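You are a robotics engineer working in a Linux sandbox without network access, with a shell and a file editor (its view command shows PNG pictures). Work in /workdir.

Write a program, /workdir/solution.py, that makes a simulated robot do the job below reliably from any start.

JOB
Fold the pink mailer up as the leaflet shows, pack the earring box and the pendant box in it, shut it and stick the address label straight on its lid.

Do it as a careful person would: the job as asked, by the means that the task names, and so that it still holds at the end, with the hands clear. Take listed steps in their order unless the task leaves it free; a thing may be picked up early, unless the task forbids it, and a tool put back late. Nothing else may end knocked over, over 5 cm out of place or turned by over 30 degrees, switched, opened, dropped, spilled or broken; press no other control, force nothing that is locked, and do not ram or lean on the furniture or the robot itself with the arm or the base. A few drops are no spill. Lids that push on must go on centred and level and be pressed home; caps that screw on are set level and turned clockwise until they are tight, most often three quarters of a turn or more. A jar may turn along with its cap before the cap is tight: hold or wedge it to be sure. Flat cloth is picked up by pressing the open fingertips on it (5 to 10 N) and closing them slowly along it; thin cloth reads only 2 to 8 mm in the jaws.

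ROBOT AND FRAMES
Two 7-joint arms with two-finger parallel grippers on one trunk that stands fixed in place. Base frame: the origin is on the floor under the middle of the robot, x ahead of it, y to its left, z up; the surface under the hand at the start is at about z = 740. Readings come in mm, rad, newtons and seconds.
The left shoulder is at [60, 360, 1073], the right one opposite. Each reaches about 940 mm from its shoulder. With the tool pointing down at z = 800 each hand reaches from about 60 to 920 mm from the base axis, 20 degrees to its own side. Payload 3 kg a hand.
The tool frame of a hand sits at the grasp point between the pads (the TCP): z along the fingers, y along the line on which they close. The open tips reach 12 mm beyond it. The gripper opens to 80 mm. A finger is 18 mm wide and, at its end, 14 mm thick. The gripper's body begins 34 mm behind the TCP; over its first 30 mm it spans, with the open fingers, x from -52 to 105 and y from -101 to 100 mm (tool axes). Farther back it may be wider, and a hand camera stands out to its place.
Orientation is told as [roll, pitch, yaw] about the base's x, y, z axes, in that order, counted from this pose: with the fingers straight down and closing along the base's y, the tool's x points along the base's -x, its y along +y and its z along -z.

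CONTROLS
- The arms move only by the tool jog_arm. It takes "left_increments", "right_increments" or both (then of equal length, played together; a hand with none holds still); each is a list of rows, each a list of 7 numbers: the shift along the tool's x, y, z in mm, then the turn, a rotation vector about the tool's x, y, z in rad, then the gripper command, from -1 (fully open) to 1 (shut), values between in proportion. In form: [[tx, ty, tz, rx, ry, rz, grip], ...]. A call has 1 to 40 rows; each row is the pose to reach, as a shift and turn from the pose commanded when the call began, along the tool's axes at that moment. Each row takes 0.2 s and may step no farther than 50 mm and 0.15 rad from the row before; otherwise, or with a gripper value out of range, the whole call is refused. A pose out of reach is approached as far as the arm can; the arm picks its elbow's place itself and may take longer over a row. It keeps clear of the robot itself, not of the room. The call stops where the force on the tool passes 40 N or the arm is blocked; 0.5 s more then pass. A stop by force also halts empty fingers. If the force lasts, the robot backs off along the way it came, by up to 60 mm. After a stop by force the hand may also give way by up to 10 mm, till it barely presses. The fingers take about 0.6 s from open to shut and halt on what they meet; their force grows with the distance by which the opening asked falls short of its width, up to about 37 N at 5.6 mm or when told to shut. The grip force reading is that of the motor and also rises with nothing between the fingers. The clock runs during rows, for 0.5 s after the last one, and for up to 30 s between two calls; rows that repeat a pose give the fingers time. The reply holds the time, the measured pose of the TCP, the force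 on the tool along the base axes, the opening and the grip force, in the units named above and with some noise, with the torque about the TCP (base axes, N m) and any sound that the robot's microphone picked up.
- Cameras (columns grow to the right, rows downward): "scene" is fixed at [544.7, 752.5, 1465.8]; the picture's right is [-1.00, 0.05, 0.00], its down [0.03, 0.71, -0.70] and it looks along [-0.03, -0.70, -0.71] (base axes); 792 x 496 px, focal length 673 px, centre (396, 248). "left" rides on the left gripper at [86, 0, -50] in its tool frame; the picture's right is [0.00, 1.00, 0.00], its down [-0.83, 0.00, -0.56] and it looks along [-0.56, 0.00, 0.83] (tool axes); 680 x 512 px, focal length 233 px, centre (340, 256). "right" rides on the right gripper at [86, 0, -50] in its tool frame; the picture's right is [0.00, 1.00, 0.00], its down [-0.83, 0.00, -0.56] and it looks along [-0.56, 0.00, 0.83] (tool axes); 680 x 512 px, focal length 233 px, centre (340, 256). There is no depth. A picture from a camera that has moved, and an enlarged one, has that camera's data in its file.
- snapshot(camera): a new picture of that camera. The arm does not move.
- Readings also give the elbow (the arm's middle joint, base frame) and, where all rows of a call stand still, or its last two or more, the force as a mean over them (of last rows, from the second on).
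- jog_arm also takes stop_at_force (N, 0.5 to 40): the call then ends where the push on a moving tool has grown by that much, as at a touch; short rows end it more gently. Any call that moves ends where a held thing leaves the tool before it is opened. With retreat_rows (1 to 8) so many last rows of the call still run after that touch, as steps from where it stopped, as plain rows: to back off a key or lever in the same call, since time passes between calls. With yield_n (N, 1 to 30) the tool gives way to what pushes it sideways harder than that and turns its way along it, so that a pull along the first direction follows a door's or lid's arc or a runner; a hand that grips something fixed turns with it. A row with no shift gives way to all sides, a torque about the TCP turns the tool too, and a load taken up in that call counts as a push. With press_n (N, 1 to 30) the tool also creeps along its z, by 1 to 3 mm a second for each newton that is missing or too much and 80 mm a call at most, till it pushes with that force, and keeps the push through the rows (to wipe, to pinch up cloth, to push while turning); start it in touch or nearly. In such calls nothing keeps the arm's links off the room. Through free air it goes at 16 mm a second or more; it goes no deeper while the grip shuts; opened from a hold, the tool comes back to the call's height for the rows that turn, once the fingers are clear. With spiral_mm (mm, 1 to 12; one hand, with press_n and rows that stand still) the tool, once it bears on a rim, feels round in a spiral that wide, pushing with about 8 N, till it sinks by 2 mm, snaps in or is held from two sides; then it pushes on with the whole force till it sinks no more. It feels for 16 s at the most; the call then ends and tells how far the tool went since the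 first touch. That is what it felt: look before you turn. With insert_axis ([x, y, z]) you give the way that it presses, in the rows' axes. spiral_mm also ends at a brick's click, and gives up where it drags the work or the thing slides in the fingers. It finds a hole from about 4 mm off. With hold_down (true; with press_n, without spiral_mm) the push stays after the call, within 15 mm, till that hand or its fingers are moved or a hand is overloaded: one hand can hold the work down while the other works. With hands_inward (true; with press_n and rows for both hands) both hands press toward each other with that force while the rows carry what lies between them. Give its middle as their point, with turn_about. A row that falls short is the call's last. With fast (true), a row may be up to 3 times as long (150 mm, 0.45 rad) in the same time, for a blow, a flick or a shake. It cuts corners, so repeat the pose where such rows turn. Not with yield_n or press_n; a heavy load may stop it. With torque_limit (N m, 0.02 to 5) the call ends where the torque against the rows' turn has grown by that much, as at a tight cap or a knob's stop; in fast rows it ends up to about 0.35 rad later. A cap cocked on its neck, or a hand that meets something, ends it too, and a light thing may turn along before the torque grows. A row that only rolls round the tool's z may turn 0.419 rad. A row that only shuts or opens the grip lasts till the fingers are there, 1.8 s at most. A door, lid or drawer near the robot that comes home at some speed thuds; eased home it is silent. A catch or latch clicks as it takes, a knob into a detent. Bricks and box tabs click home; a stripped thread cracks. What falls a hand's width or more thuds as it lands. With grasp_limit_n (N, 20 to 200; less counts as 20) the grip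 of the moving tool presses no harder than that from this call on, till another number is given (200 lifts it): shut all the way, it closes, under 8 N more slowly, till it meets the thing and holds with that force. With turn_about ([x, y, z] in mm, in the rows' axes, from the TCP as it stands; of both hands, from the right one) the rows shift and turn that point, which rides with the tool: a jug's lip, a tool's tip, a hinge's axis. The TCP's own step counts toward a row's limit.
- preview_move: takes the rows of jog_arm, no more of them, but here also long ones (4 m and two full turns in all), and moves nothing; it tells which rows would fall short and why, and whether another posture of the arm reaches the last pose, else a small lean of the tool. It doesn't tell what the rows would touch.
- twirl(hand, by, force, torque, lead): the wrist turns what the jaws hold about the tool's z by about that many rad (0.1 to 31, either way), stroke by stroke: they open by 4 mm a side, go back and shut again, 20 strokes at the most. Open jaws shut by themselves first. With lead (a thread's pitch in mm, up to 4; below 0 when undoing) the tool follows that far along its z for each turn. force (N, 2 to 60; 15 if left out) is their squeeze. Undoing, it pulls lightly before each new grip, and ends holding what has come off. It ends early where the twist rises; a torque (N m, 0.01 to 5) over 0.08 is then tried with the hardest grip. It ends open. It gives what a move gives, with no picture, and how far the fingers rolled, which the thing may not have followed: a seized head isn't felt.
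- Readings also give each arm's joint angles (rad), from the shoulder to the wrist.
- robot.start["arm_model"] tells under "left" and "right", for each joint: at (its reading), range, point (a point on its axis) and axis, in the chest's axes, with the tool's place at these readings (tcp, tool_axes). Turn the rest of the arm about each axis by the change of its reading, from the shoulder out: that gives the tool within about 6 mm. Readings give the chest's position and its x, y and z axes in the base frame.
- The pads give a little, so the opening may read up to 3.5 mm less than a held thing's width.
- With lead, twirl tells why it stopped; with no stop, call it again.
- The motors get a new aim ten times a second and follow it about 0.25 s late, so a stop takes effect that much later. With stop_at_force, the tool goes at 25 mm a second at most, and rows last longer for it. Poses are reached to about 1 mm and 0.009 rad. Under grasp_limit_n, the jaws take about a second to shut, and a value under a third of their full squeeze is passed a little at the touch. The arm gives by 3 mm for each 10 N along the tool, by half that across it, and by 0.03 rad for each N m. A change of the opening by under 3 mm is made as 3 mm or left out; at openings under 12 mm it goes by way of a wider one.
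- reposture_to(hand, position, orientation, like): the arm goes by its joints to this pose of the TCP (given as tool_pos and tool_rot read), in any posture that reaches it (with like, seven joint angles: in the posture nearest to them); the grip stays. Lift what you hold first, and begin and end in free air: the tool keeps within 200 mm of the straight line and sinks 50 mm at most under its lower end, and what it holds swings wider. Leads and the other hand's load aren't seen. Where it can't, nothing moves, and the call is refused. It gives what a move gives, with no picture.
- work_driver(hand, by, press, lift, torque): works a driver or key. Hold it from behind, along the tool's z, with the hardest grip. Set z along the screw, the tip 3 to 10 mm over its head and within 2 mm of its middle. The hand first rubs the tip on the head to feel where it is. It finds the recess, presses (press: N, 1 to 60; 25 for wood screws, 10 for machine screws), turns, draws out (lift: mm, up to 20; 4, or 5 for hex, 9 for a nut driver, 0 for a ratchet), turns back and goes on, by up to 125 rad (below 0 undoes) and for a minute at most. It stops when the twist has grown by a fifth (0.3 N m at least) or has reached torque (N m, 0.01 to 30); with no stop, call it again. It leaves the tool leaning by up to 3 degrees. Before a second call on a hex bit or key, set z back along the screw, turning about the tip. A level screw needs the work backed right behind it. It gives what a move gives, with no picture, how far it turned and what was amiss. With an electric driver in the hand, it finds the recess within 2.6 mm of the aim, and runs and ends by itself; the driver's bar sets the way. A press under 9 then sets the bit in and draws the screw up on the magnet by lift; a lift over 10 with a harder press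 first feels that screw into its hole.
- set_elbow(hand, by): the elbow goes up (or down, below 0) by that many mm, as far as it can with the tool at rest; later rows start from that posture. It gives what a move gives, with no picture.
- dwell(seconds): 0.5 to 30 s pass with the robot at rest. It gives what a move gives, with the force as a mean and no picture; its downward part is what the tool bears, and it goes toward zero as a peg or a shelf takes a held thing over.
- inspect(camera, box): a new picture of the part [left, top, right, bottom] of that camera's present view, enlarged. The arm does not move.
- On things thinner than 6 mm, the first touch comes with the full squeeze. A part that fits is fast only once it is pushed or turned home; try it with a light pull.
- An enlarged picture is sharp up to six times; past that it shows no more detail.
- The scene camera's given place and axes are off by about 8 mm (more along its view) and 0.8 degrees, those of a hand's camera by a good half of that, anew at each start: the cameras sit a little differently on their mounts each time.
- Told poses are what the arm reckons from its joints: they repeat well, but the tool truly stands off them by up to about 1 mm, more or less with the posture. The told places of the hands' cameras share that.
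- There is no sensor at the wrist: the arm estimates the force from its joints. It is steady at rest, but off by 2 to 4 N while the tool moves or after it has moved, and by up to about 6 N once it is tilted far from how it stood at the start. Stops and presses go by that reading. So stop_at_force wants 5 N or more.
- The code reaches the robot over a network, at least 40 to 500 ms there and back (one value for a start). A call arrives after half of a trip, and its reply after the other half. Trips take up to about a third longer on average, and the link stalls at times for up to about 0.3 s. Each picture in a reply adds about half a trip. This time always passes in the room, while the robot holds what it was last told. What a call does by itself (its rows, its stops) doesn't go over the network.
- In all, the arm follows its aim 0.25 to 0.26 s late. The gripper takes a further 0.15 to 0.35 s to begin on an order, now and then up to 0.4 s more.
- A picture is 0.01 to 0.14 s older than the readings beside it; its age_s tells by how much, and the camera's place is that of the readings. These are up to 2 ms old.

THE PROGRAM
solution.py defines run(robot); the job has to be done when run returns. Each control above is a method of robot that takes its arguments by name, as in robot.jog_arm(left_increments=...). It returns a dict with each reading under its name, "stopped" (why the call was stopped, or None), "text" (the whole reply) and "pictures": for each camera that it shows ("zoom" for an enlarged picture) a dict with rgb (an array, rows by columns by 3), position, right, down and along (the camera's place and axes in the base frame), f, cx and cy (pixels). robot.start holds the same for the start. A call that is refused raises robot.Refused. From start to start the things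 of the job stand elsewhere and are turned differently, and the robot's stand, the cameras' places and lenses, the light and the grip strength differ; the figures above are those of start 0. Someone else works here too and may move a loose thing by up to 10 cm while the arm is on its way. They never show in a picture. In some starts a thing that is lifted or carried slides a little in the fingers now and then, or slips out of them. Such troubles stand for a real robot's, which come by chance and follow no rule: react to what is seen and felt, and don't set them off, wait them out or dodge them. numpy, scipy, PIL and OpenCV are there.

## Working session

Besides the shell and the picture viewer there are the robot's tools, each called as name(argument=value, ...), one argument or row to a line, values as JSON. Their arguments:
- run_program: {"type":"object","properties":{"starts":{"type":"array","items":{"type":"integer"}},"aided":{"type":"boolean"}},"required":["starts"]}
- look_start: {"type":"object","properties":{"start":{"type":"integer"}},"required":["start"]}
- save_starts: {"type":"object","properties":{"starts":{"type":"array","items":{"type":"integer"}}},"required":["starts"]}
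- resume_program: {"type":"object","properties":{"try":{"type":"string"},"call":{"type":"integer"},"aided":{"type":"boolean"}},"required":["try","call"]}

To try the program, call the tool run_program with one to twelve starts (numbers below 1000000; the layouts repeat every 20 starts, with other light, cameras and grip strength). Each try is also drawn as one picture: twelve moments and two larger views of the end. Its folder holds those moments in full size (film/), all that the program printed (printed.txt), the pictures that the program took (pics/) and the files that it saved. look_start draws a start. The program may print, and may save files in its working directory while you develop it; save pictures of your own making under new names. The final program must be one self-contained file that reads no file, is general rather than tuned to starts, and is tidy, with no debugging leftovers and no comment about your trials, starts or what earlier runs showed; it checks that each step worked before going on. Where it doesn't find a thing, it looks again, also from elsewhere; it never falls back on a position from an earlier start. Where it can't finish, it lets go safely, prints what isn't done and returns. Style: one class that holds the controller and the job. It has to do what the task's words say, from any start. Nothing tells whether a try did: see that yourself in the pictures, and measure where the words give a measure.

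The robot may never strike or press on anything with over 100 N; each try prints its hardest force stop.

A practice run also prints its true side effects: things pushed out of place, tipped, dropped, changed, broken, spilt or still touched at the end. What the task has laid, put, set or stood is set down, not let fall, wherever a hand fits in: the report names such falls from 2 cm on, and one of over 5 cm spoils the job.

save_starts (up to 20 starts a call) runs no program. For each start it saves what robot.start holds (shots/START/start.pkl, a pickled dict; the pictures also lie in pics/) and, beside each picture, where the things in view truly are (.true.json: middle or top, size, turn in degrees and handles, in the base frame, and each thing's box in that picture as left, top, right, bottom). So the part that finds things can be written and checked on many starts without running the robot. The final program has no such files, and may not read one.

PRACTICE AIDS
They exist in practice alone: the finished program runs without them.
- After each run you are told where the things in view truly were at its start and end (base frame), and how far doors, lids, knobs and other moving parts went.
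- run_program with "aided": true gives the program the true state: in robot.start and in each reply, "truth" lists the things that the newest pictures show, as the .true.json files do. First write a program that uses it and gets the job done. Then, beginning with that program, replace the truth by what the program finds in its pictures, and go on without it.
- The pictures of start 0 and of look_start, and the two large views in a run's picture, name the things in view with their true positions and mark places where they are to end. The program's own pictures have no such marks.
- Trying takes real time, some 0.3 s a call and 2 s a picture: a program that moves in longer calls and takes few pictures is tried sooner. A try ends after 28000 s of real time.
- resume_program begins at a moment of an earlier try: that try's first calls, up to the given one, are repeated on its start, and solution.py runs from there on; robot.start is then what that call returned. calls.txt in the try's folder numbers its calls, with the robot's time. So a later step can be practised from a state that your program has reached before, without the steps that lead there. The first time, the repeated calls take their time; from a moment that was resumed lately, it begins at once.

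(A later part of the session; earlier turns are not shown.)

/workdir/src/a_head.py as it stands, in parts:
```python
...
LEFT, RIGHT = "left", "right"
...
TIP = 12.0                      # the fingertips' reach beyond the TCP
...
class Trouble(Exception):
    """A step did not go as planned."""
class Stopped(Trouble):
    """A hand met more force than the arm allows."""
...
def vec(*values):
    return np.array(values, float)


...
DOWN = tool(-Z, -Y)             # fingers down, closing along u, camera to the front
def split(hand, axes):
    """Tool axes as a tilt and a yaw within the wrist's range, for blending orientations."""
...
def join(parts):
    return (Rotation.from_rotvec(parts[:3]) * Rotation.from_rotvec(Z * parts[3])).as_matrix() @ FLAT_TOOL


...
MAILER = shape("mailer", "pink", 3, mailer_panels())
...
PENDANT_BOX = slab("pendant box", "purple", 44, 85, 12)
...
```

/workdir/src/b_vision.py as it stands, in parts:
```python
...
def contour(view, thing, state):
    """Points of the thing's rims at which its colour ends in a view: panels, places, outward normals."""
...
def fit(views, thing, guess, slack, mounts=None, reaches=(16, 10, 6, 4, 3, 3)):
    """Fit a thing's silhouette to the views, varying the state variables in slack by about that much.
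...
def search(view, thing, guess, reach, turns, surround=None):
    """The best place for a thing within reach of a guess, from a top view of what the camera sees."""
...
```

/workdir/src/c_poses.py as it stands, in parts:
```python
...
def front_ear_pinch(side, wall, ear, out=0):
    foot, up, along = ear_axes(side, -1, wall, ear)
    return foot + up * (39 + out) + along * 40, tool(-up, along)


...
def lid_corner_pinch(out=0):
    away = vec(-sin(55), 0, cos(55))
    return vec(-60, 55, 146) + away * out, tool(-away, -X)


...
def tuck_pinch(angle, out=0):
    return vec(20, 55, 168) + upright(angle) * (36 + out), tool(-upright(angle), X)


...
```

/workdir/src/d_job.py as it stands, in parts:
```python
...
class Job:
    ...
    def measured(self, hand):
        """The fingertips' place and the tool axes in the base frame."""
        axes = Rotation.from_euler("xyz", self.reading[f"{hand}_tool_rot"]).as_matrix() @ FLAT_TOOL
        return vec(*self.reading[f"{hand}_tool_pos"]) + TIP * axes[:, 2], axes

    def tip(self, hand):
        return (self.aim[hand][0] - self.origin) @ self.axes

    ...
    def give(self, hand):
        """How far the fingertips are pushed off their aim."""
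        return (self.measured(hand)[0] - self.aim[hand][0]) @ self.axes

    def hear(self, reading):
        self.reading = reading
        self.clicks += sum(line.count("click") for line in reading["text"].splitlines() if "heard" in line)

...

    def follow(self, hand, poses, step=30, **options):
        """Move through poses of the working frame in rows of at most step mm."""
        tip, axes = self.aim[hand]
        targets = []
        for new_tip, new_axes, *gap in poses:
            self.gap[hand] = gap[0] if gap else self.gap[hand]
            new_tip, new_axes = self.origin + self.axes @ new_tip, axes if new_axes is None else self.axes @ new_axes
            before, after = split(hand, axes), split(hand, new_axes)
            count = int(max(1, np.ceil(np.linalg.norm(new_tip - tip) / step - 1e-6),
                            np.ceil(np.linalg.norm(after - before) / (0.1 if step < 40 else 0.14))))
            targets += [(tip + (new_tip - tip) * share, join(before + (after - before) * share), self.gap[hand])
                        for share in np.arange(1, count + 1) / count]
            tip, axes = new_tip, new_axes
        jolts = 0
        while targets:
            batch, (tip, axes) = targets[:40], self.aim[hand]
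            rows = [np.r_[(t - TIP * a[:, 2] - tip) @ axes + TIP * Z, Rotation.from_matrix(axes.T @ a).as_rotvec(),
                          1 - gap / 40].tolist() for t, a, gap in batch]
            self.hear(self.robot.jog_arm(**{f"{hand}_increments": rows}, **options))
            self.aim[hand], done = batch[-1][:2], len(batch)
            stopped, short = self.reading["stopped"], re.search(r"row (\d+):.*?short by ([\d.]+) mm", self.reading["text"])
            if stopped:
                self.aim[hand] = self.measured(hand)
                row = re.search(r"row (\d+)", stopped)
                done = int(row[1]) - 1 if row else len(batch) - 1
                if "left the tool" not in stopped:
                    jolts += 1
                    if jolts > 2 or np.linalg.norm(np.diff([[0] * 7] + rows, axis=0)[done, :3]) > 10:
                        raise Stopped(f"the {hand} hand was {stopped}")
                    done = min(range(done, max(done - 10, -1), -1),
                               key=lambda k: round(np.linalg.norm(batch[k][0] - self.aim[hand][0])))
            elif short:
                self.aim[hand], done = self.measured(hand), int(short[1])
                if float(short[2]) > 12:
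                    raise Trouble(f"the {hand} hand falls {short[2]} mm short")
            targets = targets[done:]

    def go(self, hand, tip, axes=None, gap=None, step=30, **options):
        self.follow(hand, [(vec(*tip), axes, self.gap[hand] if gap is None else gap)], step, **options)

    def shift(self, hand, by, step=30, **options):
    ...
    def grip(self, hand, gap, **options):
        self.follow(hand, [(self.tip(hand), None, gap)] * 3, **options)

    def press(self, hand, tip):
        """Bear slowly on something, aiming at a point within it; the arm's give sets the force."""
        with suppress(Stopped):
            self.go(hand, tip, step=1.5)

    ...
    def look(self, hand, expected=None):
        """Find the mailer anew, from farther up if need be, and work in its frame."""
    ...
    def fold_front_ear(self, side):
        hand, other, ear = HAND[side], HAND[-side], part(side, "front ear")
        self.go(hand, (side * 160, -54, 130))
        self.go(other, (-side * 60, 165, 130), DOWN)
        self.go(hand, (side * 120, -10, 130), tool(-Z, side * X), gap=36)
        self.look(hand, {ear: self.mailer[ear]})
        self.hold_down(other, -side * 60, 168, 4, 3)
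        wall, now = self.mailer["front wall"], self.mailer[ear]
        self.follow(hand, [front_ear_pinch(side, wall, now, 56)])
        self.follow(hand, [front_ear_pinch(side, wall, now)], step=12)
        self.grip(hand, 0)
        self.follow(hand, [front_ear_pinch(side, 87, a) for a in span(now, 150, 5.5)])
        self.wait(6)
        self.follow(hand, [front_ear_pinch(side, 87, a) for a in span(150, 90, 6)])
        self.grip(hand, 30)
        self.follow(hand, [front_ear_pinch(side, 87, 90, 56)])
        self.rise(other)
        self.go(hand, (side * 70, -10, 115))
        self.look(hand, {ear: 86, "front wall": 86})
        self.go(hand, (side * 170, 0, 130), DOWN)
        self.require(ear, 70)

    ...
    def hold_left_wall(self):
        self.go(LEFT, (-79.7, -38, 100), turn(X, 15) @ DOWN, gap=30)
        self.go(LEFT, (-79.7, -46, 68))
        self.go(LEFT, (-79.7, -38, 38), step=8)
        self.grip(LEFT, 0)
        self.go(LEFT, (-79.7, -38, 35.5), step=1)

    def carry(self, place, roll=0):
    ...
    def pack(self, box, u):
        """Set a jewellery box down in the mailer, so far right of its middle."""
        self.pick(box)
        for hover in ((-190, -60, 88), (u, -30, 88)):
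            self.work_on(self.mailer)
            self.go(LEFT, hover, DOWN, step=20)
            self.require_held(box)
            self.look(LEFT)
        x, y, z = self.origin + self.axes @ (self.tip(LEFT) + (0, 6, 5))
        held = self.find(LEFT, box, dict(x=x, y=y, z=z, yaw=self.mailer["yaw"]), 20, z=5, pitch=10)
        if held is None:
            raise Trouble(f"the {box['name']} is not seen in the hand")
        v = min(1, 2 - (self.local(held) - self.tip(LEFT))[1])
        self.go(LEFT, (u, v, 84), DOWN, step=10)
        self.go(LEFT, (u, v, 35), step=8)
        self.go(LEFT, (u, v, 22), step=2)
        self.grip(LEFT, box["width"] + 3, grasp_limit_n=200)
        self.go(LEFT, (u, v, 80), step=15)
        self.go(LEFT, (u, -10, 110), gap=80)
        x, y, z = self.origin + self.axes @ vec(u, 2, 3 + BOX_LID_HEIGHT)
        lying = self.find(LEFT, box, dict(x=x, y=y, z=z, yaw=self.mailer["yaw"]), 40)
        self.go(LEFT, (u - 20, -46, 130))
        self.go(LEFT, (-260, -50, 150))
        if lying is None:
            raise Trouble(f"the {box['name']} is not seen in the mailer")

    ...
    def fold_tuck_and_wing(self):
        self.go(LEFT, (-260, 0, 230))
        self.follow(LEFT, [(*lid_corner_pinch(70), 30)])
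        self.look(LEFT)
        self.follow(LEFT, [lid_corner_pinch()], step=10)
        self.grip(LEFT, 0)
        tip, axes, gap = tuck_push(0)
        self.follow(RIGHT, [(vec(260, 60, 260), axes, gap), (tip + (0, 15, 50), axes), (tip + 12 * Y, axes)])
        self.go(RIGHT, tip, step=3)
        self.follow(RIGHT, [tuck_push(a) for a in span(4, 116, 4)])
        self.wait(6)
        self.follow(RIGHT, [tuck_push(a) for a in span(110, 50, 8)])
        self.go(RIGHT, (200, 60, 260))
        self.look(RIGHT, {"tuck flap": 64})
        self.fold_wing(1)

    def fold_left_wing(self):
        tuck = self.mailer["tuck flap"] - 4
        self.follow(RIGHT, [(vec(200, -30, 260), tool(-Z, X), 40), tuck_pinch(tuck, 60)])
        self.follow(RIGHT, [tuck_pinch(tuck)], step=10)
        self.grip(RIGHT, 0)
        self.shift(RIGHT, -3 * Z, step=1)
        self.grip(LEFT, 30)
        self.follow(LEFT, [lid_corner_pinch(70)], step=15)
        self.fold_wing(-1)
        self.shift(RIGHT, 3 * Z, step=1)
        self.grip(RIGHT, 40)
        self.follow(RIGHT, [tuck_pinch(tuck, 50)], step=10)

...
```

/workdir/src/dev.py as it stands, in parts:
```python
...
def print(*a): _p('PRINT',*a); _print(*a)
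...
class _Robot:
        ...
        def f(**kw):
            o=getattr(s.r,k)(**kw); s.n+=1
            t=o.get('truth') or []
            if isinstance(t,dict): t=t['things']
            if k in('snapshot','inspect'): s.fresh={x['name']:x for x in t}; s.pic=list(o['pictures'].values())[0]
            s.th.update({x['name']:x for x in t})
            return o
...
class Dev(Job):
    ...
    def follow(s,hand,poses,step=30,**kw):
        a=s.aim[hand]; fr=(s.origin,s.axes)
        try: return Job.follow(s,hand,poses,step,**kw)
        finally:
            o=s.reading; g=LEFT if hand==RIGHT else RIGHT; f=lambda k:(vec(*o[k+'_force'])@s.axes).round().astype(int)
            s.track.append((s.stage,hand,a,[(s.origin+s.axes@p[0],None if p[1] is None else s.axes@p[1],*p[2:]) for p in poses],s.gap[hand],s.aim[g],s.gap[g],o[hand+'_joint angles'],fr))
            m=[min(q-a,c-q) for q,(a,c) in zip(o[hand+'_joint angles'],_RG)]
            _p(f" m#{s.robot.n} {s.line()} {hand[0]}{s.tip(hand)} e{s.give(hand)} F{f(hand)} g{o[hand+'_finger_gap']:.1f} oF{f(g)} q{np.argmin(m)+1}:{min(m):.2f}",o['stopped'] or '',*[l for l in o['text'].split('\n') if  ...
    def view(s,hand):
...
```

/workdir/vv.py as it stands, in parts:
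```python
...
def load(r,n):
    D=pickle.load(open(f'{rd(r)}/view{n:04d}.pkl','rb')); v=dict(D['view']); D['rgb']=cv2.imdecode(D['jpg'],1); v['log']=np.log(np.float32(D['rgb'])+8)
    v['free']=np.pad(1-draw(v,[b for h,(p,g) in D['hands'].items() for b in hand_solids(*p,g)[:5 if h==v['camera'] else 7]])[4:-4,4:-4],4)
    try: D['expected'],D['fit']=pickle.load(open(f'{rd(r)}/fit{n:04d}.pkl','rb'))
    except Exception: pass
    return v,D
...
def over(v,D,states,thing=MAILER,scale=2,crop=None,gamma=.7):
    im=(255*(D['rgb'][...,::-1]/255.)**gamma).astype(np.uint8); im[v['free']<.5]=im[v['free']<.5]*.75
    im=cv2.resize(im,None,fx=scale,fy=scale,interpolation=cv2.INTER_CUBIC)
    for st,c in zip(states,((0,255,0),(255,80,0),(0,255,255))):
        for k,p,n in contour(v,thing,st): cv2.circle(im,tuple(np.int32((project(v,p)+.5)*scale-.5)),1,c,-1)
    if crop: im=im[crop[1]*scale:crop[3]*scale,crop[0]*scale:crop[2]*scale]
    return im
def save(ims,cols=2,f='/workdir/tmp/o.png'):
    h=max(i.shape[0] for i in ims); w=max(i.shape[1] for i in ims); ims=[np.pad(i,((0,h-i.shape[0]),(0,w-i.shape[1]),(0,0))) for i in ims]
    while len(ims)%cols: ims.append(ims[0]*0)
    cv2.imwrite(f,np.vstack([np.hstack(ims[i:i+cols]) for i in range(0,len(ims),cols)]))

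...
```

```bash
cd /workdir && ./lv 73_0; cat > /tmp/k.py <<'E'
from vv import *
ns=[int(f[-8:-4]) for f in sorted(glob.glob('runs/073_start0/view*.pkl'))]
v,D=load('73_0',ns[-1]); t=D['truth']['pendant box']; tip=D['hands']['left'][0][0]; print(t['centre'],t['tilt'],tip)
g=dict(x=tip[0]+6,y=tip[1],z=tip[2]+5,yaw=-89.5)
for sl in (dict(x=15,y=15,yaw=15,z=5,pitch=10),dict(x=15,y=15,yaw=15,z=5),dict(x=10,y=2,yaw=2,z=5,pitch=10)):
    st,d,sh=fit([v],PENDANT_BOX,g,sl); print({k:round(float(x),1) for k,x in st.items()},vec(*d.values()),sh,len(contour(v,PENDANT_BOX,g)))
v2,D2=load('73_0',ns[-3])
save([over(v,D,[g,st],PENDANT_BOX,1),over(v2,D2,[D2['fit'][0]],MAILER,1)])
E
./k
```

```text
=== 12 pack the pendant box #274 t=613
 F#277 close_in:797,pick:1037,pack:1054 pendant box [593.2 305.6 -100.8 23. 0. ] err [1.2 -0.4 0.2]
 F#280 close_in:805,pick:1037,pack:1054 pendant box [592.7 306.2 -100.9 21.5 0. ] err [0.7 0.2 0.1]
 F#283 close_in:805,pick:1037,pack:1054 pendant box [592.3 305.9 -100.8 22.3 0. ] err [0.3 -0.1 0.2]
 L#291 pack:1059 l sh0.95 (519.3,29.5,-89.2)±0.2 err[0.3 -0.5 -0.2] tilt0 lwt=90±3/76 liw=90±3/103
 L#294 pack:1059 l sh0.86 (518.6,30.5,-89.2)±0.4 err[-0.4 0.5 -0.2] tilt0 lwt=93±2/76 rwt=93±3/88
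 F#296 pack:1061 pendant box None err None
PRINT Could not pack the pendant box: the pendant box is not seen in the hand
mounts {'left': array([1.2, 1.7, -1.5, -0. , 0.4, 0.5]), 'right': array([2.5, -1.2, 0.1, -0.2, -0.5, 0.3])} t=645
[498.0, 8.0, 839.0] 1 [490.1   7.5 836. ]
{'x': 500.8, 'y': 7.7, 'z': 839.5, 'yaw': -90.0, 'pitch': 1.8} [1.  0.3 0.4 0.9 0.8] 0.8888888888888888 34
{'x': 498.2, 'y': 6.9, 'z': 841.8, 'yaw': -89.5} [0.3 0.2 0.2 0.3] 0.8571428571428571 34
{'x': 500.7, 'y': 7.7, 'z': 839.5, 'yaw': -90.0, 'pitch': 1.7} [1.  0.3 0.4 0.9 0.7] 0.8888888888888888 34
```

View /workdir/tmp/o.png

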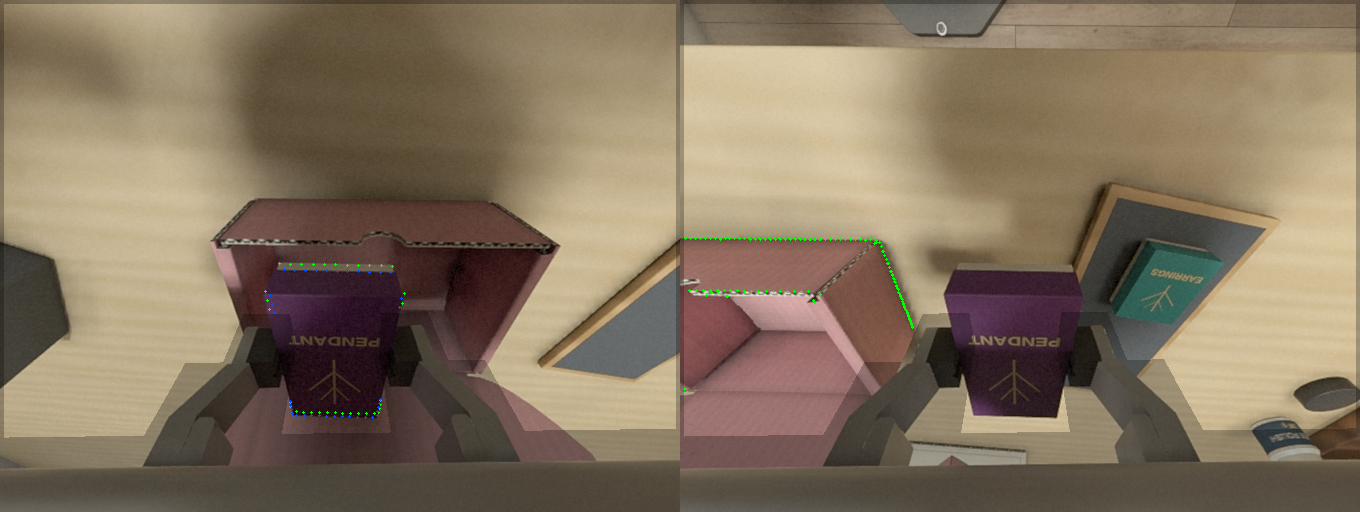

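```bash
cd /workdir && cat > /tmp/k.py <<'E'
from vv import *
ns=[int(f[-8:-4]) for f in sorted(glob.glob('runs/073_start0/view*.pkl'))]
v,D=load('73_0',ns[-1]); tip=D['hands']['left'][0][0]
for dx in (-6,-3,0,3,5,6,7,9,12,16):
  for dz in (5,0):
    g=dict(x=tip[0]+dx,y=tip[1],z=tip[2]+dz,yaw=-89.2); o=[]
    for sl,re_ in ((dict(x=15,y=15,yaw=15,z=5,pitch=10),(16,10,6,4,3,3)),(dict(x=8,y=1,yaw=1,z=4,pitch=4),(24,16,10,6,4,3,3))):
        st,d,sh=fit([v],PENDANT_BOX,g,sl,reaches=re_); o+=[vec(st['x']-tip[0],st['z']-tip[2],st.get('pitch',0),sh)]
    print(dx,dz,*o)
E
./k
```

```text
-6 5 [-1.6  6.7  4.3  0.6] [-2.2  7.1  3.6  0.6]
-6 0 [-1.8 -0.6 -3.8  0.3] [-0.9 -0.  -5.   0.3]
-3 5 [0.5 4.1 6.9 0.6] [-1.7  6.6  4.5  0.6]
-3 0 [-0.8 -0.6 -5.7  0.3] [-0.7 -0.2 -4.8  0.3]
0 5 [0.6 4.1 6.9 0.6] [10.   4.1  1.3  0.9]
0 0 [-8.8 10.  -9.3  0.4] [-0.6 -0.4 -4.7  0.3]
3 5 [10.7  3.5  1.8  0.9] [10.1  4.1  1.3  0.9]
3 0 [-8.8 10.  -9.3  0.4] [10.5  3.7  1.6  0.9]
5 5 [10.8  3.5  1.8  0.9] [10.1  4.   1.4  0.9]
5 0 [11.   3.2  2.   0.9] [10.5  3.7  1.6  0.9]
6 5 [10.8  3.5  1.8  0.9] [10.1  4.   1.4  0.9]
6 0 [11.   3.2  2.   0.9] [10.5  3.7  1.6  0.9]
7 5 [10.8  3.4  1.8  0.9] [10.2  4.   1.4  0.9]
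7 0 [11.   3.2  2.   0.9] [10.5  3.6  1.7  0.9]
9 5 [10.8  3.4  1.8  0.9] [10.2  3.9  1.4  0.9]
9 0 [11.   3.2  2.   0.9] [10.6  3.6  1.7  0.9]
12 5 [10.8  3.4  1.9  0.9] [10.3  3.9  1.5  0.9]
12 0 [11.1  3.1  2.1  0.9] [10.6  3.6  1.7  0.9]
16 5 [10.8  3.4  1.9  0.9] [10.4  3.8  1.6  0.9]
16 0 [11.1  3.1  2.1  0.9] [10.7  3.5  1.8  0.9]
```

```bash
cd /workdir && ./lv 73_0 ' m#' 170; ./lv 72_0 'pack:' 150 | head -24
```

```text
 m#275 close_in:796,pick:1037,pack:1054 l[0. 0. 200.] e[-5.6 -0.1 -1.7] F[-2 0 1] g79.8 oF[0 0 0] q4:0.54 
 m#278 close_in:804,pick:1037,pack:1054 l[-0. -6. 110.] e[-4. -1.9 -1.7] F[-1 -1 1] g67.8 oF[0 1 1] q4:0.75 
 m#281 close_in:804,pick:1037,pack:1054 l[-0. -6. 55.] e[-2.2 -1.5 -1.2] F[-1 0 1] g67.8 oF[0 1 1] q4:0.77 
 m#284 pick:1040,pack:1054 l[-0. -6. 39.] e[-1.7 -1.3 -0.9] F[-1 0 2] g67.8 oF[0 0 1] q4:0.78 
 m#285 pick:1041,pack:1054 l[-0. -6. 18.] e[-1.2 -1.6 -1.1] F[-2 -1 2] g67.8 oF[0 0 1] q4:0.79 
 m#286 pick:1042,pack:1054 l[-0. -6. 18.] e[-1.2 -1.7 -1.2] F[-2 -1 2] g42.8 oF[0 0 1] q4:0.79 
 m#287 pick:1044,pack:1054 l[-0. -6. 30.] e[-1.1 -2.1 -1.3] F[0 0 -1] g42.8 oF[0 1 1] q4:0.78 
 m#288 pick:1045,pack:1054 l[-0. -6. 88.] e[-2.7 -2. -1.7] F[-2 0 -1] g42.8 oF[0 1 1] q4:0.75 
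 m#289 pack:1057 l[-190. -60. 88.] e[-3.2 -1.1 2.1] F[-2 0 2] g42.8 oF[0 1 1] q4:0.38 
 m#292 pack:1057 l[25. -30. 88.] e[-2.7 0.3 8.5] F[-4 -1 1] g42.8 oF[0 1 1] q4:0.84 
 m#275 close_in:768,pack:1010 l[-320. 520. 200.] e[-5.2 -0.7 -1.9] F[-1 -1 1] g79.8 oF[0 0 1] q4:0.54 
 F#277 close_in:769,pack:1010 pendant box [596. 304.8 -100.8] err [4. -1.2 0.2]
 m#278 close_in:774,pack:1010 l[-0. -4. 100.] e[-3. -1.4 -1.4] F[-1 -1 2] g65.8 oF[0 0 0] q4:0.77 
 F#280 close_in:775,pack:1010 pendant box [593.7 305.7 -100.8] err [1.7 -0.3 0.2]
 m#281 pack:1012 l[0. -4. 40.] e[-1.8 -1.1 -1.4] F[-1 -1 2] g65.8 oF[0 1 0] q4:0.79 
 m#282 pack:1013 l[0. -4. 18.] e[-1. -1.6 -1. ] F[-2 0 2] g65.8 oF[0 1 1] q4:0.81 
 m#283 pack:1014 l[0. -4. 18.] e[-0.8 -1.7 -1.2] F[-2 0 1] g42.8 oF[0 1 0] q4:0.81 
 m#284 pack:1017 l[0. -4. 30.] e[-1.3 -1.9 -1.5] F[-2 0 0] g42.8 oF[0 1 0] q4:0.79 
 m#285 pack:1018 l[0. -4. 90.] e[-2.7 -1.4 -2.5] F[-2 0 1] g42.8 oF[0 1 0] q4:0.76 
 m#288 pack:1021 l[25. -30. 90.] e[-3.1 1.1 7.5] F[-2 1 1] g42.8 oF[0 1 1] q4:0.83 
 m#291 pack:1023 l[25. -0. 85.] e[-3.1 1. 7.4] F[-1 -1 1] g42.8 oF[0 1 1] q4:0.92 
 m#292 pack:1024 l[25. -0. 35.] e[-1.9 0.6 7.2] F[-3 -1 3] g42.8 oF[0 1 1] q4:0.95 
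 m#293 pack:1025 l[25. -0. 22.] e[-0.8 1. 7.3] F[-3 0 2] g42.8 oF[0 1 0] q4:0.96 
 m#294 pack:1026 l[25. -0. 22.] e[-0.8 0.9 7.3] F[-3 0 2] g46.8 oF[0 1 1] q4:0.96 
 m#295 pack:1027 l[25. -0. 110.] e[-4.5 0.8 7.5] F[-2 0 0] g46.8 oF[0 1 0] q4:0.92 
 m#296 pack:1028 l[5. -46. 130.] e[-4.1 0.7 6.4] F[0 1 1] g79.8 oF[0 1 0] q4:0.73 
 L#298 pack:1029 l sh0.87 (519.2,31.2,-89.0)±0.3 err[0.2 1.2 0. ] tilt0 lwt=89±3/76 liw=90±3/103 rwt=92±3/88
 m#299 pack:1030 l[-260. -50. 150.] e[-4.4 -0.5 -0.7] F[1 -1 2] g79.8 oF[0 1 0] q4:0.35 
 m#300 close_in:768,pack:1010 l[-320. 520. 200.] e[-6.6 0.5 -1.5] F[-1 -2 0] g79.8 oF[0 1 0] q4:0.55 
 F#302 close_in:769,pack:1010 earring box [483.6 325.8 -100.7] err [-0.4 -0.2 0.3]
 m#303 close_in:774,pack:1010 l[0. -4. 100.] e[-3.4 -1.4 -2.4] F[-1 -1 2] g69.7 oF[-1 1 0] q4:0.38 
 F#305 close_in:775,pack:1010 earring box [486.6 325.5 -100.9] err [2.6 -0.5 0.1]
 m#306 pack:1012 l[0. -4. 40.] e[-0.9 -1.1 -1.7] F[-1 -1 1] g69.7 oF[-1 0 0] q4:0.44 
 m#307 pack:1013 l[0. -4. 18.] e[-0.1 -1.5 -2.3] F[-1 0 3] g69.7 oF[-1 0 0] q4:0.47 
```

```bash
cd /workdir && ./lv 72_0 ' m#(2[0-7][0-9]) .* l\[' 170 | sed -E 's/oF.*q[0-9]:[0-9.]+//' | head -14;  ./lv 72_0 ' m#(3[2-9][0-9]|40[0-9]) ' 170 | sed -E 's/oF.*q[0-9]:[0-9.]+//; s/ [a-z_:0-9,]+,([a-z_]+:[0-9]+) / \1 /' | cut -c1-110
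```

```text
 m#205 hold_left_wall:961,refold_back_ear:974 l[-79.7 -38. 100. ] e[-0.2 -0.7 -0.3] F[-1 0 3] g30.2  
 m#206 hold_left_wall:962,refold_back_ear:974 l[-79.7 -46. 68. ] e[-0.5 -0.2 -0.7] F[-2 0 2] g30.2  
 m#207 hold_left_wall:963,refold_back_ear:974 l[-79.7 -38. 38. ] e[-0.2 0.1 0.2] F[-1 1 1] g30.2  
 m#208 hold_left_wall:964,refold_back_ear:974 l[-79.7 -38. 38. ] e[-0.1 -0.1 0.2] F[-2 1 1] g9.5  
 m#209 hold_left_wall:965,refold_back_ear:974 l[-79.7 -38. 35.5] e[0.2 0.1 2.6] F[-2 1 6] g9.5  
 m#210 haul:672,carry:970,refold_back_ear:975 l[-147.3 -42. 38. ] e[-0.1 0.1 0.1] F[0 0 2] g9.5  
 m#211 carry:971,refold_back_ear:975 l[-79.7 -38. 35.5] e[0.1 0.2 2.5] F[-1 0 3] g9.5  
 m#267 haul:672,carry:970,set_square:999 l[-33.1 12.6 38. ] e[-1.1 -0.8 4.9] F[-1 -1 1] g9.5  
 m#268 carry:971,set_square:999 l[-79.7 -38. 35.5] e[-1.5 -0.7 4.6] F[-1 0 2] g9.5  
 m#269 set_square:1000 l[-79.7 -38. 35.5] e[-1.5 -0.6 4.7] F[-1 0 3] g30.5  
 m#270 set_square:1001 l[-79.7 -38. 43.5] e[-1.3 -0.6 5.1] F[0 0 0] g30.5  
 m#271 set_square:1001 l[-79.7 -38. 130. ] e[-4.1 0.2 5.1] F[-1 1 1] g30.5  
 m#272 set_square:1002 l[-120. -70. 130.] e[-3.8 0.2 4.1] F[0 0 2] g79.8  
 m#275 close_in:768,pack:1010 l[-320. 520. 200.] e[-5.2 -0.7 -1.9] F[-1 -1 1] g79.8  
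 m#320 pack:1027 l[-24. -0. 110.] e[-3.8 1.1 5.9] F[-1 0 0] g51.0  
 m#321 pack:1028 l[-44. -46. 130.] e[-4.2 0.6 5.1] F[-2 1 -1] g79.8  
 m#324 pack:1030 l[-260. -50. 150.] e[-4.9 -0.6 -0.6] F[0 -1 -1] g79.8  
 m#325 fold_tuck_and_wing:1046 l[-260. -0. 230.] e[-7.7 0.5 -1.3] F[-1 0 0] g79.8  
 m#326 fold_tuck_and_wing:1047 l[-117.3 55. 186.2] e[-6.4 1.1 2.6] F[-1 0 0] g30.5  
 m#329 fold_tuck_and_wing:1049 l[-60. 55. 146.] e[-5. 1.2 3.7] F[0 1 0] g30.5  
 m#330 fold_tuck_and_wing:1050 l[-60. 55. 146.] e[-5.2 1.2 3.7] F[0 0 1] g2.8  
 m#331 fold_tuck_and_wing:1052 r[35. 82.5 204. ] e[-0. 0.4 0.1] F[1 0 0] g0.0  
 m#332 fold_tuck_and_wing:1053 r[35. 70.5 204. ] e[-0.3 0. 0.7] F[0 2 -1] g0.0  
 m#333 fold_tuck_and_wing:1054 r[35. 14.1 157.8] e[-2.3 2.7 7.6] F[-1 4 11] g0.0  
 m#335 fold_tuck_and_wing:1056 r[35. 34.8 199.9] e[-0.8 -0.2 0.1] F[1 0 1] g0.0  
 m#336 fold_tuck_and_wing:1057 r[200. 60. 260.] e[-0.4 -0. 0.8] F[-2 0 2] g0.0  
 m#339 fold_tuck_and_wing:1059 r[109. 83.9 122. ] e[-0.4 -0.5 0.7] F[1 -1 0] g0.0  
 m#340 fold_tuck_and_wing:1059 r[109. 71.9 122. ] e[-0.8 0.1 0.4] F[0 0 0] g0.0  
 m#341 fold_tuck_and_wing:1059 r[43.6 29.7 122. ] e[0.1 0.2 0.6] F[3 -1 1] g0.0  
 m#343 fold_tuck_and_wing:1059 r[90.6 21.6 122. ] e[-0.2 0.1 0.9] F[0 -1 -1] g0.0  
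 m#344 fold_tuck_and_wing:1059 r[170.6 21.6 182. ] e[-0. -0.3 0.3] F[1 1 0] g0.0  
 m#347 fold_left_wing:1063 r[20. -22.3 224.9] e[-0.7 -0.1 0.8] F[2 1 2] g40.0  
 m#348 fold_left_wing:1064 r[20. 26. 189.3] e[0.3 0.3 0.6] F[0 0 3] g40.0  
 m#349 fold_left_wing:1065 r[20. 26. 189.3] e[0.2 0.2 0.3] F[1 0 3] g2.8  
 m#350 fold_left_wing:1066 r[20. 26. 186.3] e[-0. -0.1 2.3] F[1 -1 7] g2.8  
 m#351 fold_left_wing:1067 l[-60.8 52.6 146. ] e[-5.1 0.8 4. ] F[0 1 0] g29.7  
 m#352 fold_left_wing:1068 l[-117.3 55. 186.2] e[-6.5 1.2 2.5] F[1 0 0] g29.7  
 m#353 fold_left_wing:1069 l[-109. 83.9 122. ] e[-5.2 0. 2.2] F[-2 0 1] g0.0  
 m#354 fold_left_wing:1069 l[-109. 71.9 122. ] e[-4.2 0.4 2.6] F[-2 2 0] g0.0  
 m#355 fold_left_wing:1069 l[-43.6 29.7 122. ] e[-5.2 0.5 4.6] F[-5 -1 0] g0.0  
 m#357 fold_left_wing:1069 l[-90.6 21.6 122. ] e[-4.4 0.4 3.1] F[0 0 -1] g0.0  
 m#358 fold_left_wing:1069 l[-170.6 21.6 182. ] e[-5.8 0.8 1.1] F[-1 0 0] g0.0  
 m#361 fold_left_wing:1070 r[20.9 27.5 189.3] e[-0.1 0.2 -0.1] F[0 1 3] g2.8  
 m#362 fold_left_wing:1071 r[20.9 27.5 189.3] e[-0.1 0.3 0.1] F[0 1 3] g39.8  
 m#363 fold_left_wing:1072 r[20. -14.2 219. ] e[-0.9 0.2 0. ] F[1 0 2] g39.8  
 m#364 shut_lid:1075 l[-230. -10. 200.] e[-6.6 1.5 -0. ] F[-1 1 0] g80.1  
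 m#365 shut_lid:1076 r[0. 0. 260.] e[-0.6 -0.3 1.2] F[0 1 1] g39.8  
 m#368 shut_lid:1080 r[-0. 60.3 207.8] e[-0.1 0.2 0.9] F[1 0 1] g43.7  
 m#370 shut_lid:1081 r[-0. -24.3 78.9] e[-0.4 -0.3 0.6] F[0 0 4] g44.5  
 m#371 shut_lid:1084 r[0. -36.4 63.3] e[-0.5 0.6 1. ] F[0 -1 4] g43.7  
 m#373 shut_lid:1087 r[0. -36.4 71.3] e[-0. -0.1 -0.3] F[0 0 0] g43.7  
 m#374 shut_lid:1087 r[0. -36.4 90. ] e[0.3 -0.1 0.3] F[1 0 0] g43.7  
 m#375 shut_lid:1088 r[0. -35. 90.] e[0.1 -0.1 0.2] F[1 -1 0] g0.0  
 m#376 shut_lid:1089 r[0. -35. 67.] e[0.1 -0.2 0.2] F[0 1 2] g0.0  
 m#377 shut_lid:1090 r[0. -35. 57.] e[-0.2 0.1 3.6] F[1 -2 8] g0.0  
 m#378 shut_lid:1091 r[0. -35. 65.] e[-0.2 -0.2 0.2] F[0 0 0] g0.0  
 m#379 shut_lid:1091 r[0. -35. 200.] e[-0.6 -0.4 0.7] F[0 1 -1] g0.0  
 m#380 shut_lid:1092 r[330. 480. 260.] e[-0.5 -0.7 0.9] F[0 0 1] g0.0  
 m#381 shut_lid:1094 l[-170. -20. 110.] e[-4.5 0.3 2.5] F[-1 1 1] g80.1  
 m#384 shut_lid:1097 l[-200. 0. 250.] e[-7.6 0.5 0.5] F[-2 -1 1] g80.1  
 m#385 stick_label:1103 r[320. 520. 240.] e[-1. -0.3 0.9] F[0 0 0] g80.1  
 m#388 stick_label:1103 r[320. 520. 248.] e[-0.7 -0.6 0.3] F[-1 2 -1] g80.1  
 m#389 stick_label:1103 r[320. 520. 260.] e[-0.6 -0.4 0.9] F[1 1 -2] g80.1  
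 m#390 stick_label:1103 r[300. 620. 280.] e[-0.1 -0.3 0.3] F[1 0 0] g80.1  
 m#393 stick_label:1103 r[-0. 30. 170.] e[-0.3 -0. 0.3] F[-1 -1 1] g80.1  
 m#396 stick_label:1107 r[-61.6 -61.5 102.9] e[-0.5 -0.4 1. ] F[0 1 3] g40.0  
 m#399 stick_label:1109 r[-8. -27. 82.] e[0.1 -0.2 0.4] F[-2 1 3] g40.0  
 m#400 stick_label:1110 r[-8. -27. 82.] e[-0.1 1.6 3.4] F[0 4 12] g0.3  
 m#403 stick_label:1112 r[-8. -19. 138.] e[-0.2 -0.4 0.5] F[0 1 2] g0.3  
 m#404 stick_label:1113 r[-8. -19. 168.] e[-0.3 -0.5 0.8] F[0 2 2] g0.3  
 m#407 stick_label:1116 l[-190. 70. 110.] e[-3.8 -0.2 1.2] F[-2 0 0] g80.1  
```

```bash
cd /workdir && python3 - <<'E'
s=open('src/d_job.py').read()
a=s.index('    def follow('); b=s.index('    def go(')
s=s[:a]+'''    def follow(self, hand, poses, step=30, **options):
        """Move through poses of the working frame in rows of at most step mm; long rows are for free air."""
        targets = [(*self.aim[hand], self.gap[hand])]
        for new_tip, new_axes, *gap in poses:
            tip, axes, _ = targets[-1]
            self.gap[hand] = gap[0] if gap else self.gap[hand]
            new_tip, new_axes = self.origin + self.axes @ new_tip, axes if new_axes is None else self.axes @ new_axes
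            before, after = split(hand, axes), split(hand, new_axes)
            count = int(max(1, np.ceil(np.linalg.norm(new_tip - tip) / step - 1e-6),
                            np.ceil(np.linalg.norm(after - before) / (0.1 if step < 40 else 0.14))))
            targets += [(tip + (new_tip - tip) * share, join(before + (after - before) * share), self.gap[hand])
                        for share in np.arange(1, count + 1) / count]
        self.play(hand, targets[1:], **options)
        if np.linalg.norm(targets[-1][0] - targets[-2][0]) > 7:
            self.settle(hand)

    def play(self, hand, targets, **options):
        """Send targets of the base frame as rows; slow rows are taken up again after a jolt."""
        jolts = 0
        while targets:
            batch, (tip, axes) = targets[:40], self.aim[hand]
            rows = [np.r_[(t - TIP * a[:, 2] - tip) @ axes + TIP * Z, Rotation.from_matrix(axes.T @ a).as_rotvec(),
                          1 - gap / 40].tolist() for t, a, gap in batch]
            self.hear(self.robot.jog_arm(**{f"{hand}_increments": rows}, **options))
            self.aim[hand], done = batch[-1][:2], len(batch)
            stopped, short = self.reading["stopped"], re.search(r"row (\\d+):.*?short by ([\\d.]+) mm", self.reading["text"])
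            if stopped:
                self.aim[hand] = self.measured(hand)
                row = re.search(r"row (\\d+)", stopped)
                done = int(row[1]) - 1 if row else len(batch) - 1
                if "left the tool" not in stopped:
                    jolts += 1
                    if jolts > 2 or np.linalg.norm(np.diff([[0] * 7] + rows, axis=0)[done, :3]) > 10:
                        raise Stopped(f"the {hand} hand was {stopped}")
                    done = min(range(done, max(done - 10, -1), -1),
                               key=lambda k: round(np.linalg.norm(batch[k][0] - self.aim[hand][0])))
            elif short:
                self.aim[hand], done = self.measured(hand), int(short[1])
                if float(short[2]) > 12:
                    raise Trouble(f"the {hand} hand falls {short[2]} mm short")
            targets = targets[done:]

    def settle(self, hand):
        """An arm that has given way under a load keeps that offset; take it out while the hand is free."""
        (tip, axes), (real_tip, real_axes) = self.aim[hand], self.measured(hand)
        turned = Rotation.from_matrix(axes.T @ real_axes).magnitude() > 0.012
        if turned or np.linalg.norm(real_tip - tip) > 1.8:
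            self.aim[hand] = real_tip, real_axes if turned else axes
            self.follow(hand, [((tip - self.origin) @ self.axes, self.axes.T @ axes)], step=5)

'''+s[b:]
open('src/d_job.py','w').write(s)
s=open('src/dev.py').read()
s=s.replace("e{s.give(hand)} F","e{s.give(hand)} a{np.degrees(Rotation.from_matrix(s.aim[hand][1].T@s.measured(hand)[1]).magnitude()):.1f} F")
open('src/dev.py','w').write(s)
E
./mk2 72_0 12 19
```

```text
resume 072_start0 call 274
```

resume_program(
  try="072_start0",
  call=274,
  aided=true,
)

```text
start 0: the program ran to its end; ended at 729 s after 82 calls; force stops 0; side effects: none; picture: runs/074_start0/film.png
truly, at the start (base frame, mm): pink mailer middle [499.0, -15.0, 741.0], turned -111.0 degrees; earring box middle [484.0, 326.0, 760.0], turned -101.0 degrees; pink mailer inside top [503.0, -16.0, 743.0], turned -111.0 degrees; pendant box middle [592.0, 306.0, 760.0], turned -101.0 degrees; address label middle [504.0, -295.0, 815.0], turned -115.0 degrees; order board middle [543.0, 315.0, 745.0], turned -101.0 degrees; label feeder middle [543.0, -313.0, 777.0], turned -115.0 degrees; pink mailer right inner wall middle [436.0, -185.0, 741.0], turned to 0.0 degrees (shut 90.0, open 0.0); pink mailer right wall top middle [447.0, -153.0, 741.0], turned to 0.0 degrees (shut 90.0, open 0.0); pink mailer right outer wall middle [459.0, -122.0, 741.0], turned to -0.0 degrees (shut 90.0, open 0.0); pink mailer right back ear middle [541.0, -141.0, 741.0], turned to 0.0 degrees (shut 90.0, open 0.0); pink mailer left inner wall middle [563.0, 155.0, 741.0], turned to 0.0 degrees (shut 90.0, open 0.0); pink mailer right front ear middle [385.0, -83.0, 741.0], turned to -0.0 degrees (shut 90.0,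 open 0.0); pink mailer right lid wing middle [623.0, -162.0, 741.0], turned to 0.0 degrees (shut 90.0, open 0.0); pink mailer left wall top middle [551.0, 124.0, 741.0], turned to 0.0 degrees (shut 90.0, open 0.0); pink mailer back wall middle [579.0, -45.0, 741.0], turned to -0.0 degrees (shut 90.0, open 0.0)
truly, at the end (base frame, mm): pink mailer middle [518.0, 36.0, 741.0], turned -90.0 degrees; earring box middle [521.0, 57.0, 752.0], turned -89.0 degrees; pink mailer inside top [522.0, 36.0, 743.0], turned -90.0 degrees; pendant box middle [520.0, 3.0, 752.0], turned -89.0 degrees; address label middle [504.0, -295.0, 815.0], turned -115.0 degrees; pink mailer tuck flap middle [575.0, 36.0, 934.0], turned to 0.0 degrees (shut 90.0, open 0.0); pink mailer left lid wing middle [573.0, 130.0, 855.0], turned to 0.0 degrees (shut 90.0, open 0.0); pink mailer lid middle [574.0, 36.0, 855.0], turned to -0.0 degrees (shut 90.0, open 0.0); pink mailer left wall top middle [518.0, 116.0, 803.0], turned to 75.9 degrees (shut 90.0, open 0.0); pink mailer right wall top middle [519.0, -45.0, 803.0], turned to 88.4 degrees (shut 90.0, open 0.0); pink mailer right front ear middle [488.0, -45.0, 771.0], turned to 89.5 degrees (shut 90.0, open 0.0); pink mailer right lid wing middle [574.0, -58.0, 855.0], turned to 0.6 degrees (shut 90.0, open 0.0); pink mailer right outer wall middle [519.0, -48.0, 772.0], turned to 89.5 degrees (shut 90.0, open 0.0); pink mailer right inner wall middle [519.0, -41.0, 773.0], turned to 90.9 degrees (shut 90.0, open 0.0); pink mailer left inner wall middle [518.0, 112.0, 774.0], turned to 103.2 degrees (shut 90.0, open 0.0); pink mailer left outer wall middle [518.0, 119.0, 772.0], turned to 89.7 degrees (shut 90.0, open 0.0)
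truly, parts that move: pink mailer right inner wall turns from 90 (shut) to 0 (open) degrees: 0 at the start, 0 to 90.9 on the way, 90.9 at the end; pink mailer right wall top turns from 90 (shut) to 0 (open) degrees: 0 at the start, 0 to 88.4 on the way, 88.4 at the end; pink mailer right outer wall turns from 90 (shut) to 0 (open) degrees: -0 at the start, -0 to 89.5 on the way, 89.5 at the end; pink mailer right back ear turns from 90 (shut) to 0 (open) degrees: 0 at the start, 0 to 89.5 on the way, 89.5 at the end; pink mailer left inner wall turns from 90 (shut) to 0 (open) degrees: 0 at the start, 0 to 103.2 on the way, 103.2 at the end; pink mailer right front ear turns from 90 (shut) to 0 (open) degrees: -0 at the start, -0 to 89.5 on the way, 89.5 at the end; pink mailer right lid wing turns from 90 (shut) to 0 (open) degrees: 0 at the start, 0 to 0.6 on the way, 0.6 at the end; pink mailer left wall top turns from 90 (shut) to 0 (open) degrees: 0 at the start, 0 to 76.2 on the way, 75.9 at the end
Could not fold the tuck flap and the right lid wing: the mailer is not seen as expected
Not done: fold the tuck flap and the right lid wing; fold the left lid wing; shut the lid; stick the label on; press the label down
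```

```bash
cd /workdir && ./lv 74_0 | sed -E 's/ (lwt|liw|rwt|riw)=[^ ]+//g' ; ./lv 74_0 settle 130; grep -oE ' a[0-9.]+ ' runs/074_start0/log.txt | sort | uniq -c | tr '\n' ' ' | tr -s ' '
```

```text
=== 12 pack the pendant box #274 t=613
 F#278 close_in:810,pick:1050,pack:1067 pendant box [593. 305.4 -100.6 23. 0. ] err [1. -0.6 0.4]
 F#282 close_in:818,pick:1050,pack:1067 pendant box [591.1 305.5 -100.7 27. 0. ] err [-0.9 -0.5 0.3]
 F#285 close_in:818,pick:1050,pack:1067 pendant box [592.4 306.3 -100.8 21.9 0. ] err [0.4 0.3 0.2]
 L#293 pack:1072 l sh0.95 (519.0,29.8,-89.3)±0.2 err[-0. -0.2 -0.3] tilt0
 L#296 pack:1072 l sh0.82 (518.8,31.1,-89.0)±0.4 err[-0.2 1.1 -0. ] tilt0
 F#298 pack:1074 pendant box [497.5 3.9 -90.2 90. 1.9] err [1.5 -0.1 -0.2]
 F#306 pack:1085 pendant box [519.9 5.4 -89.3 15. 0. ] err [-0.1 -0.6 -0.3]
=== 13 pack the earring box #309 t=665
 F#313 close_in:810,pick:1050,pack:1067 earring box [483.3 326. -100.4 23. 0. ] err [-0.7 -0. 0.6]
 F#316 close_in:818,pick:1050,pack:1067 earring box [484.6 326.4 -101.1 21.2 0. ] err [0.6 0.4 -0.1]
 F#319 close_in:818,pick:1050,pack:1067 earring box [484.3 326.3 -100.9 22.3 0. ] err [0.3 0.3 0.1]
 L#327 pack:1072 l sh0.91 (518.8,29.4,-89.3)±0.2 err[-0.2 -0.6 -0.3] tilt0
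 L#330 pack:1072 l sh0.82 (518.7,31.2,-89.4)±0.2 err[-0.3 1.2 -0.4] tilt0
 F#332 pack:1074 earring box [494.7 52.7 -89.8 92.8 -0.6] err [-1.3 -1.3 -0.8]
 F#340 pack:1085 earring box [520.5 56.5 -89.7 15. 0. ] err [-0.5 -0.5 -0.7]
=== 14 fold the tuck flap and the right lid wing #342 t=712
 L#346 fold_tuck_and_wing:1107 l sh0.44 (519.1,36.8,-89.4)±0.5 err[1.1 0.8 0.6] tilt0
 L#349 fold_tuck_and_wing:1107 l sh0.37 (511.6,41.9,-89.6)±2.1 err[-6.4 5.9 0.4] tilt0 fw=97±0/89
 L#352 fold_tuck_and_wing:1107 l sh0.50 (512.0,36.4,-89.9)±2.3 err[-6. 0.4 0.1] tilt0
PRINT Could not fold the tuck flap and the right lid wing: the mailer is not seen as expected
mounts {'left': array([1.2, 1.7, -1.5, -0. , 0.4, 0.5]), 'right': array([2.5, -1.2, 0.1, -0.2, -0.5, 0.3])} t=728
 m#276 settle:679,close_in:809,pick:1050,pack:1067 l[0. 0. 200.] e[-1.4 -1.2 -0.1] a0.2 F[-2 1 0] g79.8 oF[0 0 0] q4:0.54 
 m#280 settle:679,close_in:817,pick:1050,pack:1067 l[0. -6. 110.] e[0.3 0.2 -0.3] a0.4 F[-2 -2 2] g67.8 oF[1 0 1] q4:0.75 
 m#308 settle:679,pack:1086 l[5. -46. 130.] e[-0.3 -0.8 -0.7] a0.3 F[0 1 1] g79.5 oF[0 1 2] q4:0.75 
 m#311 settle:679,close_in:809,pick:1050,pack:1067 l[0. 0. 200.] e[-0.7 -0.2 -0.3] a0.3 F[-1 -1 0] g79.5 oF[-1 2 2] q4:0.54 
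 1 a0.1 6 a0.2 13 a0.3 19 a0.4 5 a0.5 1 a0.6 
```

```bash
cd /workdir && python3 - <<'E'
s=open('src/d_job.py').read()
s=s.replace('''        self.go(LEFT, (-260, 0, 230))
        self.follow(LEFT, [(*lid_corner_pinch(70), 30)])
        self.look(LEFT)
        self.follow(LEFT, [lid_corner_pinch()], step=10)
        self.grip(LEFT, 0)
''','''        self.go(LEFT, (-170, -60, 130), DOWN)
        self.look(LEFT)
        self.follow(LEFT, [(vec(-230, -10, 210), DOWN), (*lid_corner_pinch(70), 30)])
        self.follow(LEFT, [lid_corner_pinch()], step=10)
        self.pinch(LEFT)
''')
s=s.replace('''    def press(self, hand, tip):''','''    def pinch(self, hand, thickness=3):
        """Shut the fingers on card and make sure that it is there."""
        self.grip(hand, 0)
        if not thickness - 2 < self.reading[f"{hand}_finger_gap"] < thickness + 3:
            raise Trouble(f"the {hand} hand has missed the card")

    def press(self, hand, tip):''')
s=s.replace('''        self.follow(hand, [front_ear_pinch(side, wall, now)], step=12)
        self.grip(hand, 0)''','''        self.follow(hand, [front_ear_pinch(side, wall, now)], step=12)
        self.pinch(hand)''').replace('''step=12)
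        self.grip(RIGHT, 0)''','''step=12)
        self.pinch(RIGHT)''').replace('''step=8)
        self.grip(LEFT, 0)
        self.go(LEFT, (-79.7''','''step=8)
        self.pinch(LEFT, 9.5)
        self.go(LEFT, (-79.7''').replace('''[tuck_pinch(tuck)], step=10)
        self.grip(RIGHT, 0)''','''[tuck_pinch(tuck)], step=10)
        self.pinch(RIGHT)''')
s=s.replace('''        self.go(LEFT, (u - 20, -46, 130))
        self.go(LEFT, (-260, -50, 150))
''','''        self.follow(LEFT, [(vec(u - 20, -50, 130), None), (vec(-190, -60, 130), None)])
''')
open('src/d_job.py','w').write(s)
E
grep -c "self.pinch(" src/d_job.py; ./mk2 74_0 14 19
```

```text
5
resume 074_start0 call 342
```

resume_program(
  try="074_start0",
  call=342,
  aided=true,
)

```text
start 0: the program ran to its end; ended at 991 s after 122 calls; force stops 0; side effects: none; picture: runs/075_start0/film.png
truly, at the start (base frame, mm): pink mailer middle [499.0, -15.0, 741.0], turned -111.0 degrees; earring box middle [484.0, 326.0, 760.0], turned -101.0 degrees; pink mailer inside top [503.0, -16.0, 743.0], turned -111.0 degrees; pendant box middle [592.0, 306.0, 760.0], turned -101.0 degrees; address label middle [504.0, -295.0, 815.0], turned -115.0 degrees; order board middle [543.0, 315.0, 745.0], turned -101.0 degrees; label feeder middle [543.0, -313.0, 777.0], turned -115.0 degrees; pink mailer right inner wall middle [436.0, -185.0, 741.0], turned to 0.0 degrees (shut 90.0, open 0.0); pink mailer right wall top middle [447.0, -153.0, 741.0], turned to 0.0 degrees (shut 90.0, open 0.0); pink mailer right outer wall middle [459.0, -122.0, 741.0], turned to -0.0 degrees (shut 90.0, open 0.0); pink mailer right back ear middle [541.0, -141.0, 741.0], turned to 0.0 degrees (shut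 90.0, open 0.0); pink mailer left inner wall middle [563.0, 155.0, 741.0], turned to 0.0 degrees (shut 90.0, open 0.0); pink mailer right front ear middle [385.0, -83.0, 741.0], turned to -0.0 degrees (shut 90.0, open 0.0); pink mailer right lid wing middle [623.0, -162.0, 741.0], turned to 0.0 degrees (shut 90.0, open 0.0); pink mailer left wall top middle [551.0, 124.0, 741.0], turned to 0.0 degrees (shut 90.0, open 0.0); pink mailer back wall middle [579.0, -45.0, 741.0], turned to -0.0 degrees (shut 90.0, open 0.0)
truly, at the end (base frame, mm): address label middle [520.0, 14.0, 802.0], turned -89.0 degrees; label feeder middle [544.0, -313.0, 777.0], turned -115.0 degrees; order board middle [543.0, 315.0, 745.0], turned -101.0 degrees; pink mailer left wall top middle [521.0, 115.0, 803.0], turned to 75.9 degrees (shut 90.0, open 0.0); pink mailer left outer wall middle [520.0, 118.0, 772.0], turned to 89.7 degrees (shut 90.0, open 0.0); pink mailer left inner wall middle [521.0, 111.0, 774.0], turned to 103.2 degrees (shut 90.0, open 0.0); pink mailer left lid wing middle [522.0, 105.0, 778.0], turned to 94.2 degrees (shut 90.0, open 0.0); pink mailer right wall top middle [523.0, -46.0, 803.0], turned to 88.4 degrees (shut 90.0, open 0.0); pink mailer lid middle [522.0, 34.0, 800.0], turned to 91.5 degrees (shut 90.0, open 0.0); pink mailer right outer wall middle [523.0, -49.0, 772.0], turned to 89.5 degrees (shut 90.0, open 0.0); pink mailer right inner wall middle [523.0, -42.0, 773.0], turned to 90.9 degrees (shut 90.0, open 0.0); pink mailer right lid wing middle [524.0, -36.0, 778.0], turned to 93.5 degrees (shut 90.0, open 0.0); pink mailer front wall middle [467.0, 34.0, 772.0], turned to 89.4 degrees (shut 90.0, open 0.0); pink mailer tuck flap middle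 [470.0, 34.0, 771.0], turned to 88.1 degrees (shut 90.0, open 0.0); pink mailer back wall middle [575.0, 35.0, 772.0], turned to 91.0 degrees (shut 90.0, open 0.0)
truly, parts that move: pink mailer right inner wall turns from 90 (shut) to 0 (open) degrees: 0 at the start, 0 to 90.9 on the way, 90.9 at the end; pink mailer right wall top turns from 90 (shut) to 0 (open) degrees: 0 at the start, 0 to 88.4 on the way, 88.4 at the end; pink mailer right outer wall turns from 90 (shut) to 0 (open) degrees: -0 at the start, -0 to 89.5 on the way, 89.5 at the end; pink mailer right back ear turns from 90 (shut) to 0 (open) degrees: 0 at the start, 0 to 89.5 on the way, 89.5 at the end; pink mailer left inner wall turns from 90 (shut) to 0 (open) degrees: 0 at the start, 0 to 103.2 on the way, 103.2 at the end; pink mailer right front ear turns from 90 (shut) to 0 (open) degrees: -0 at the start, -0 to 89.5 on the way, 89.5 at the end; pink mailer right lid wing turns from 90 (shut) to 0 (open) degrees: 0 at the start, 0 to 158.4 on the way, 93.5 at the end; pink mailer left wall top turns from 90 (shut) to 0 (open) degrees: 0 at the start, 0 to 76.2 on the way, 75.9 at the end
The mailer is folded, packed, shut and labelled.
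```

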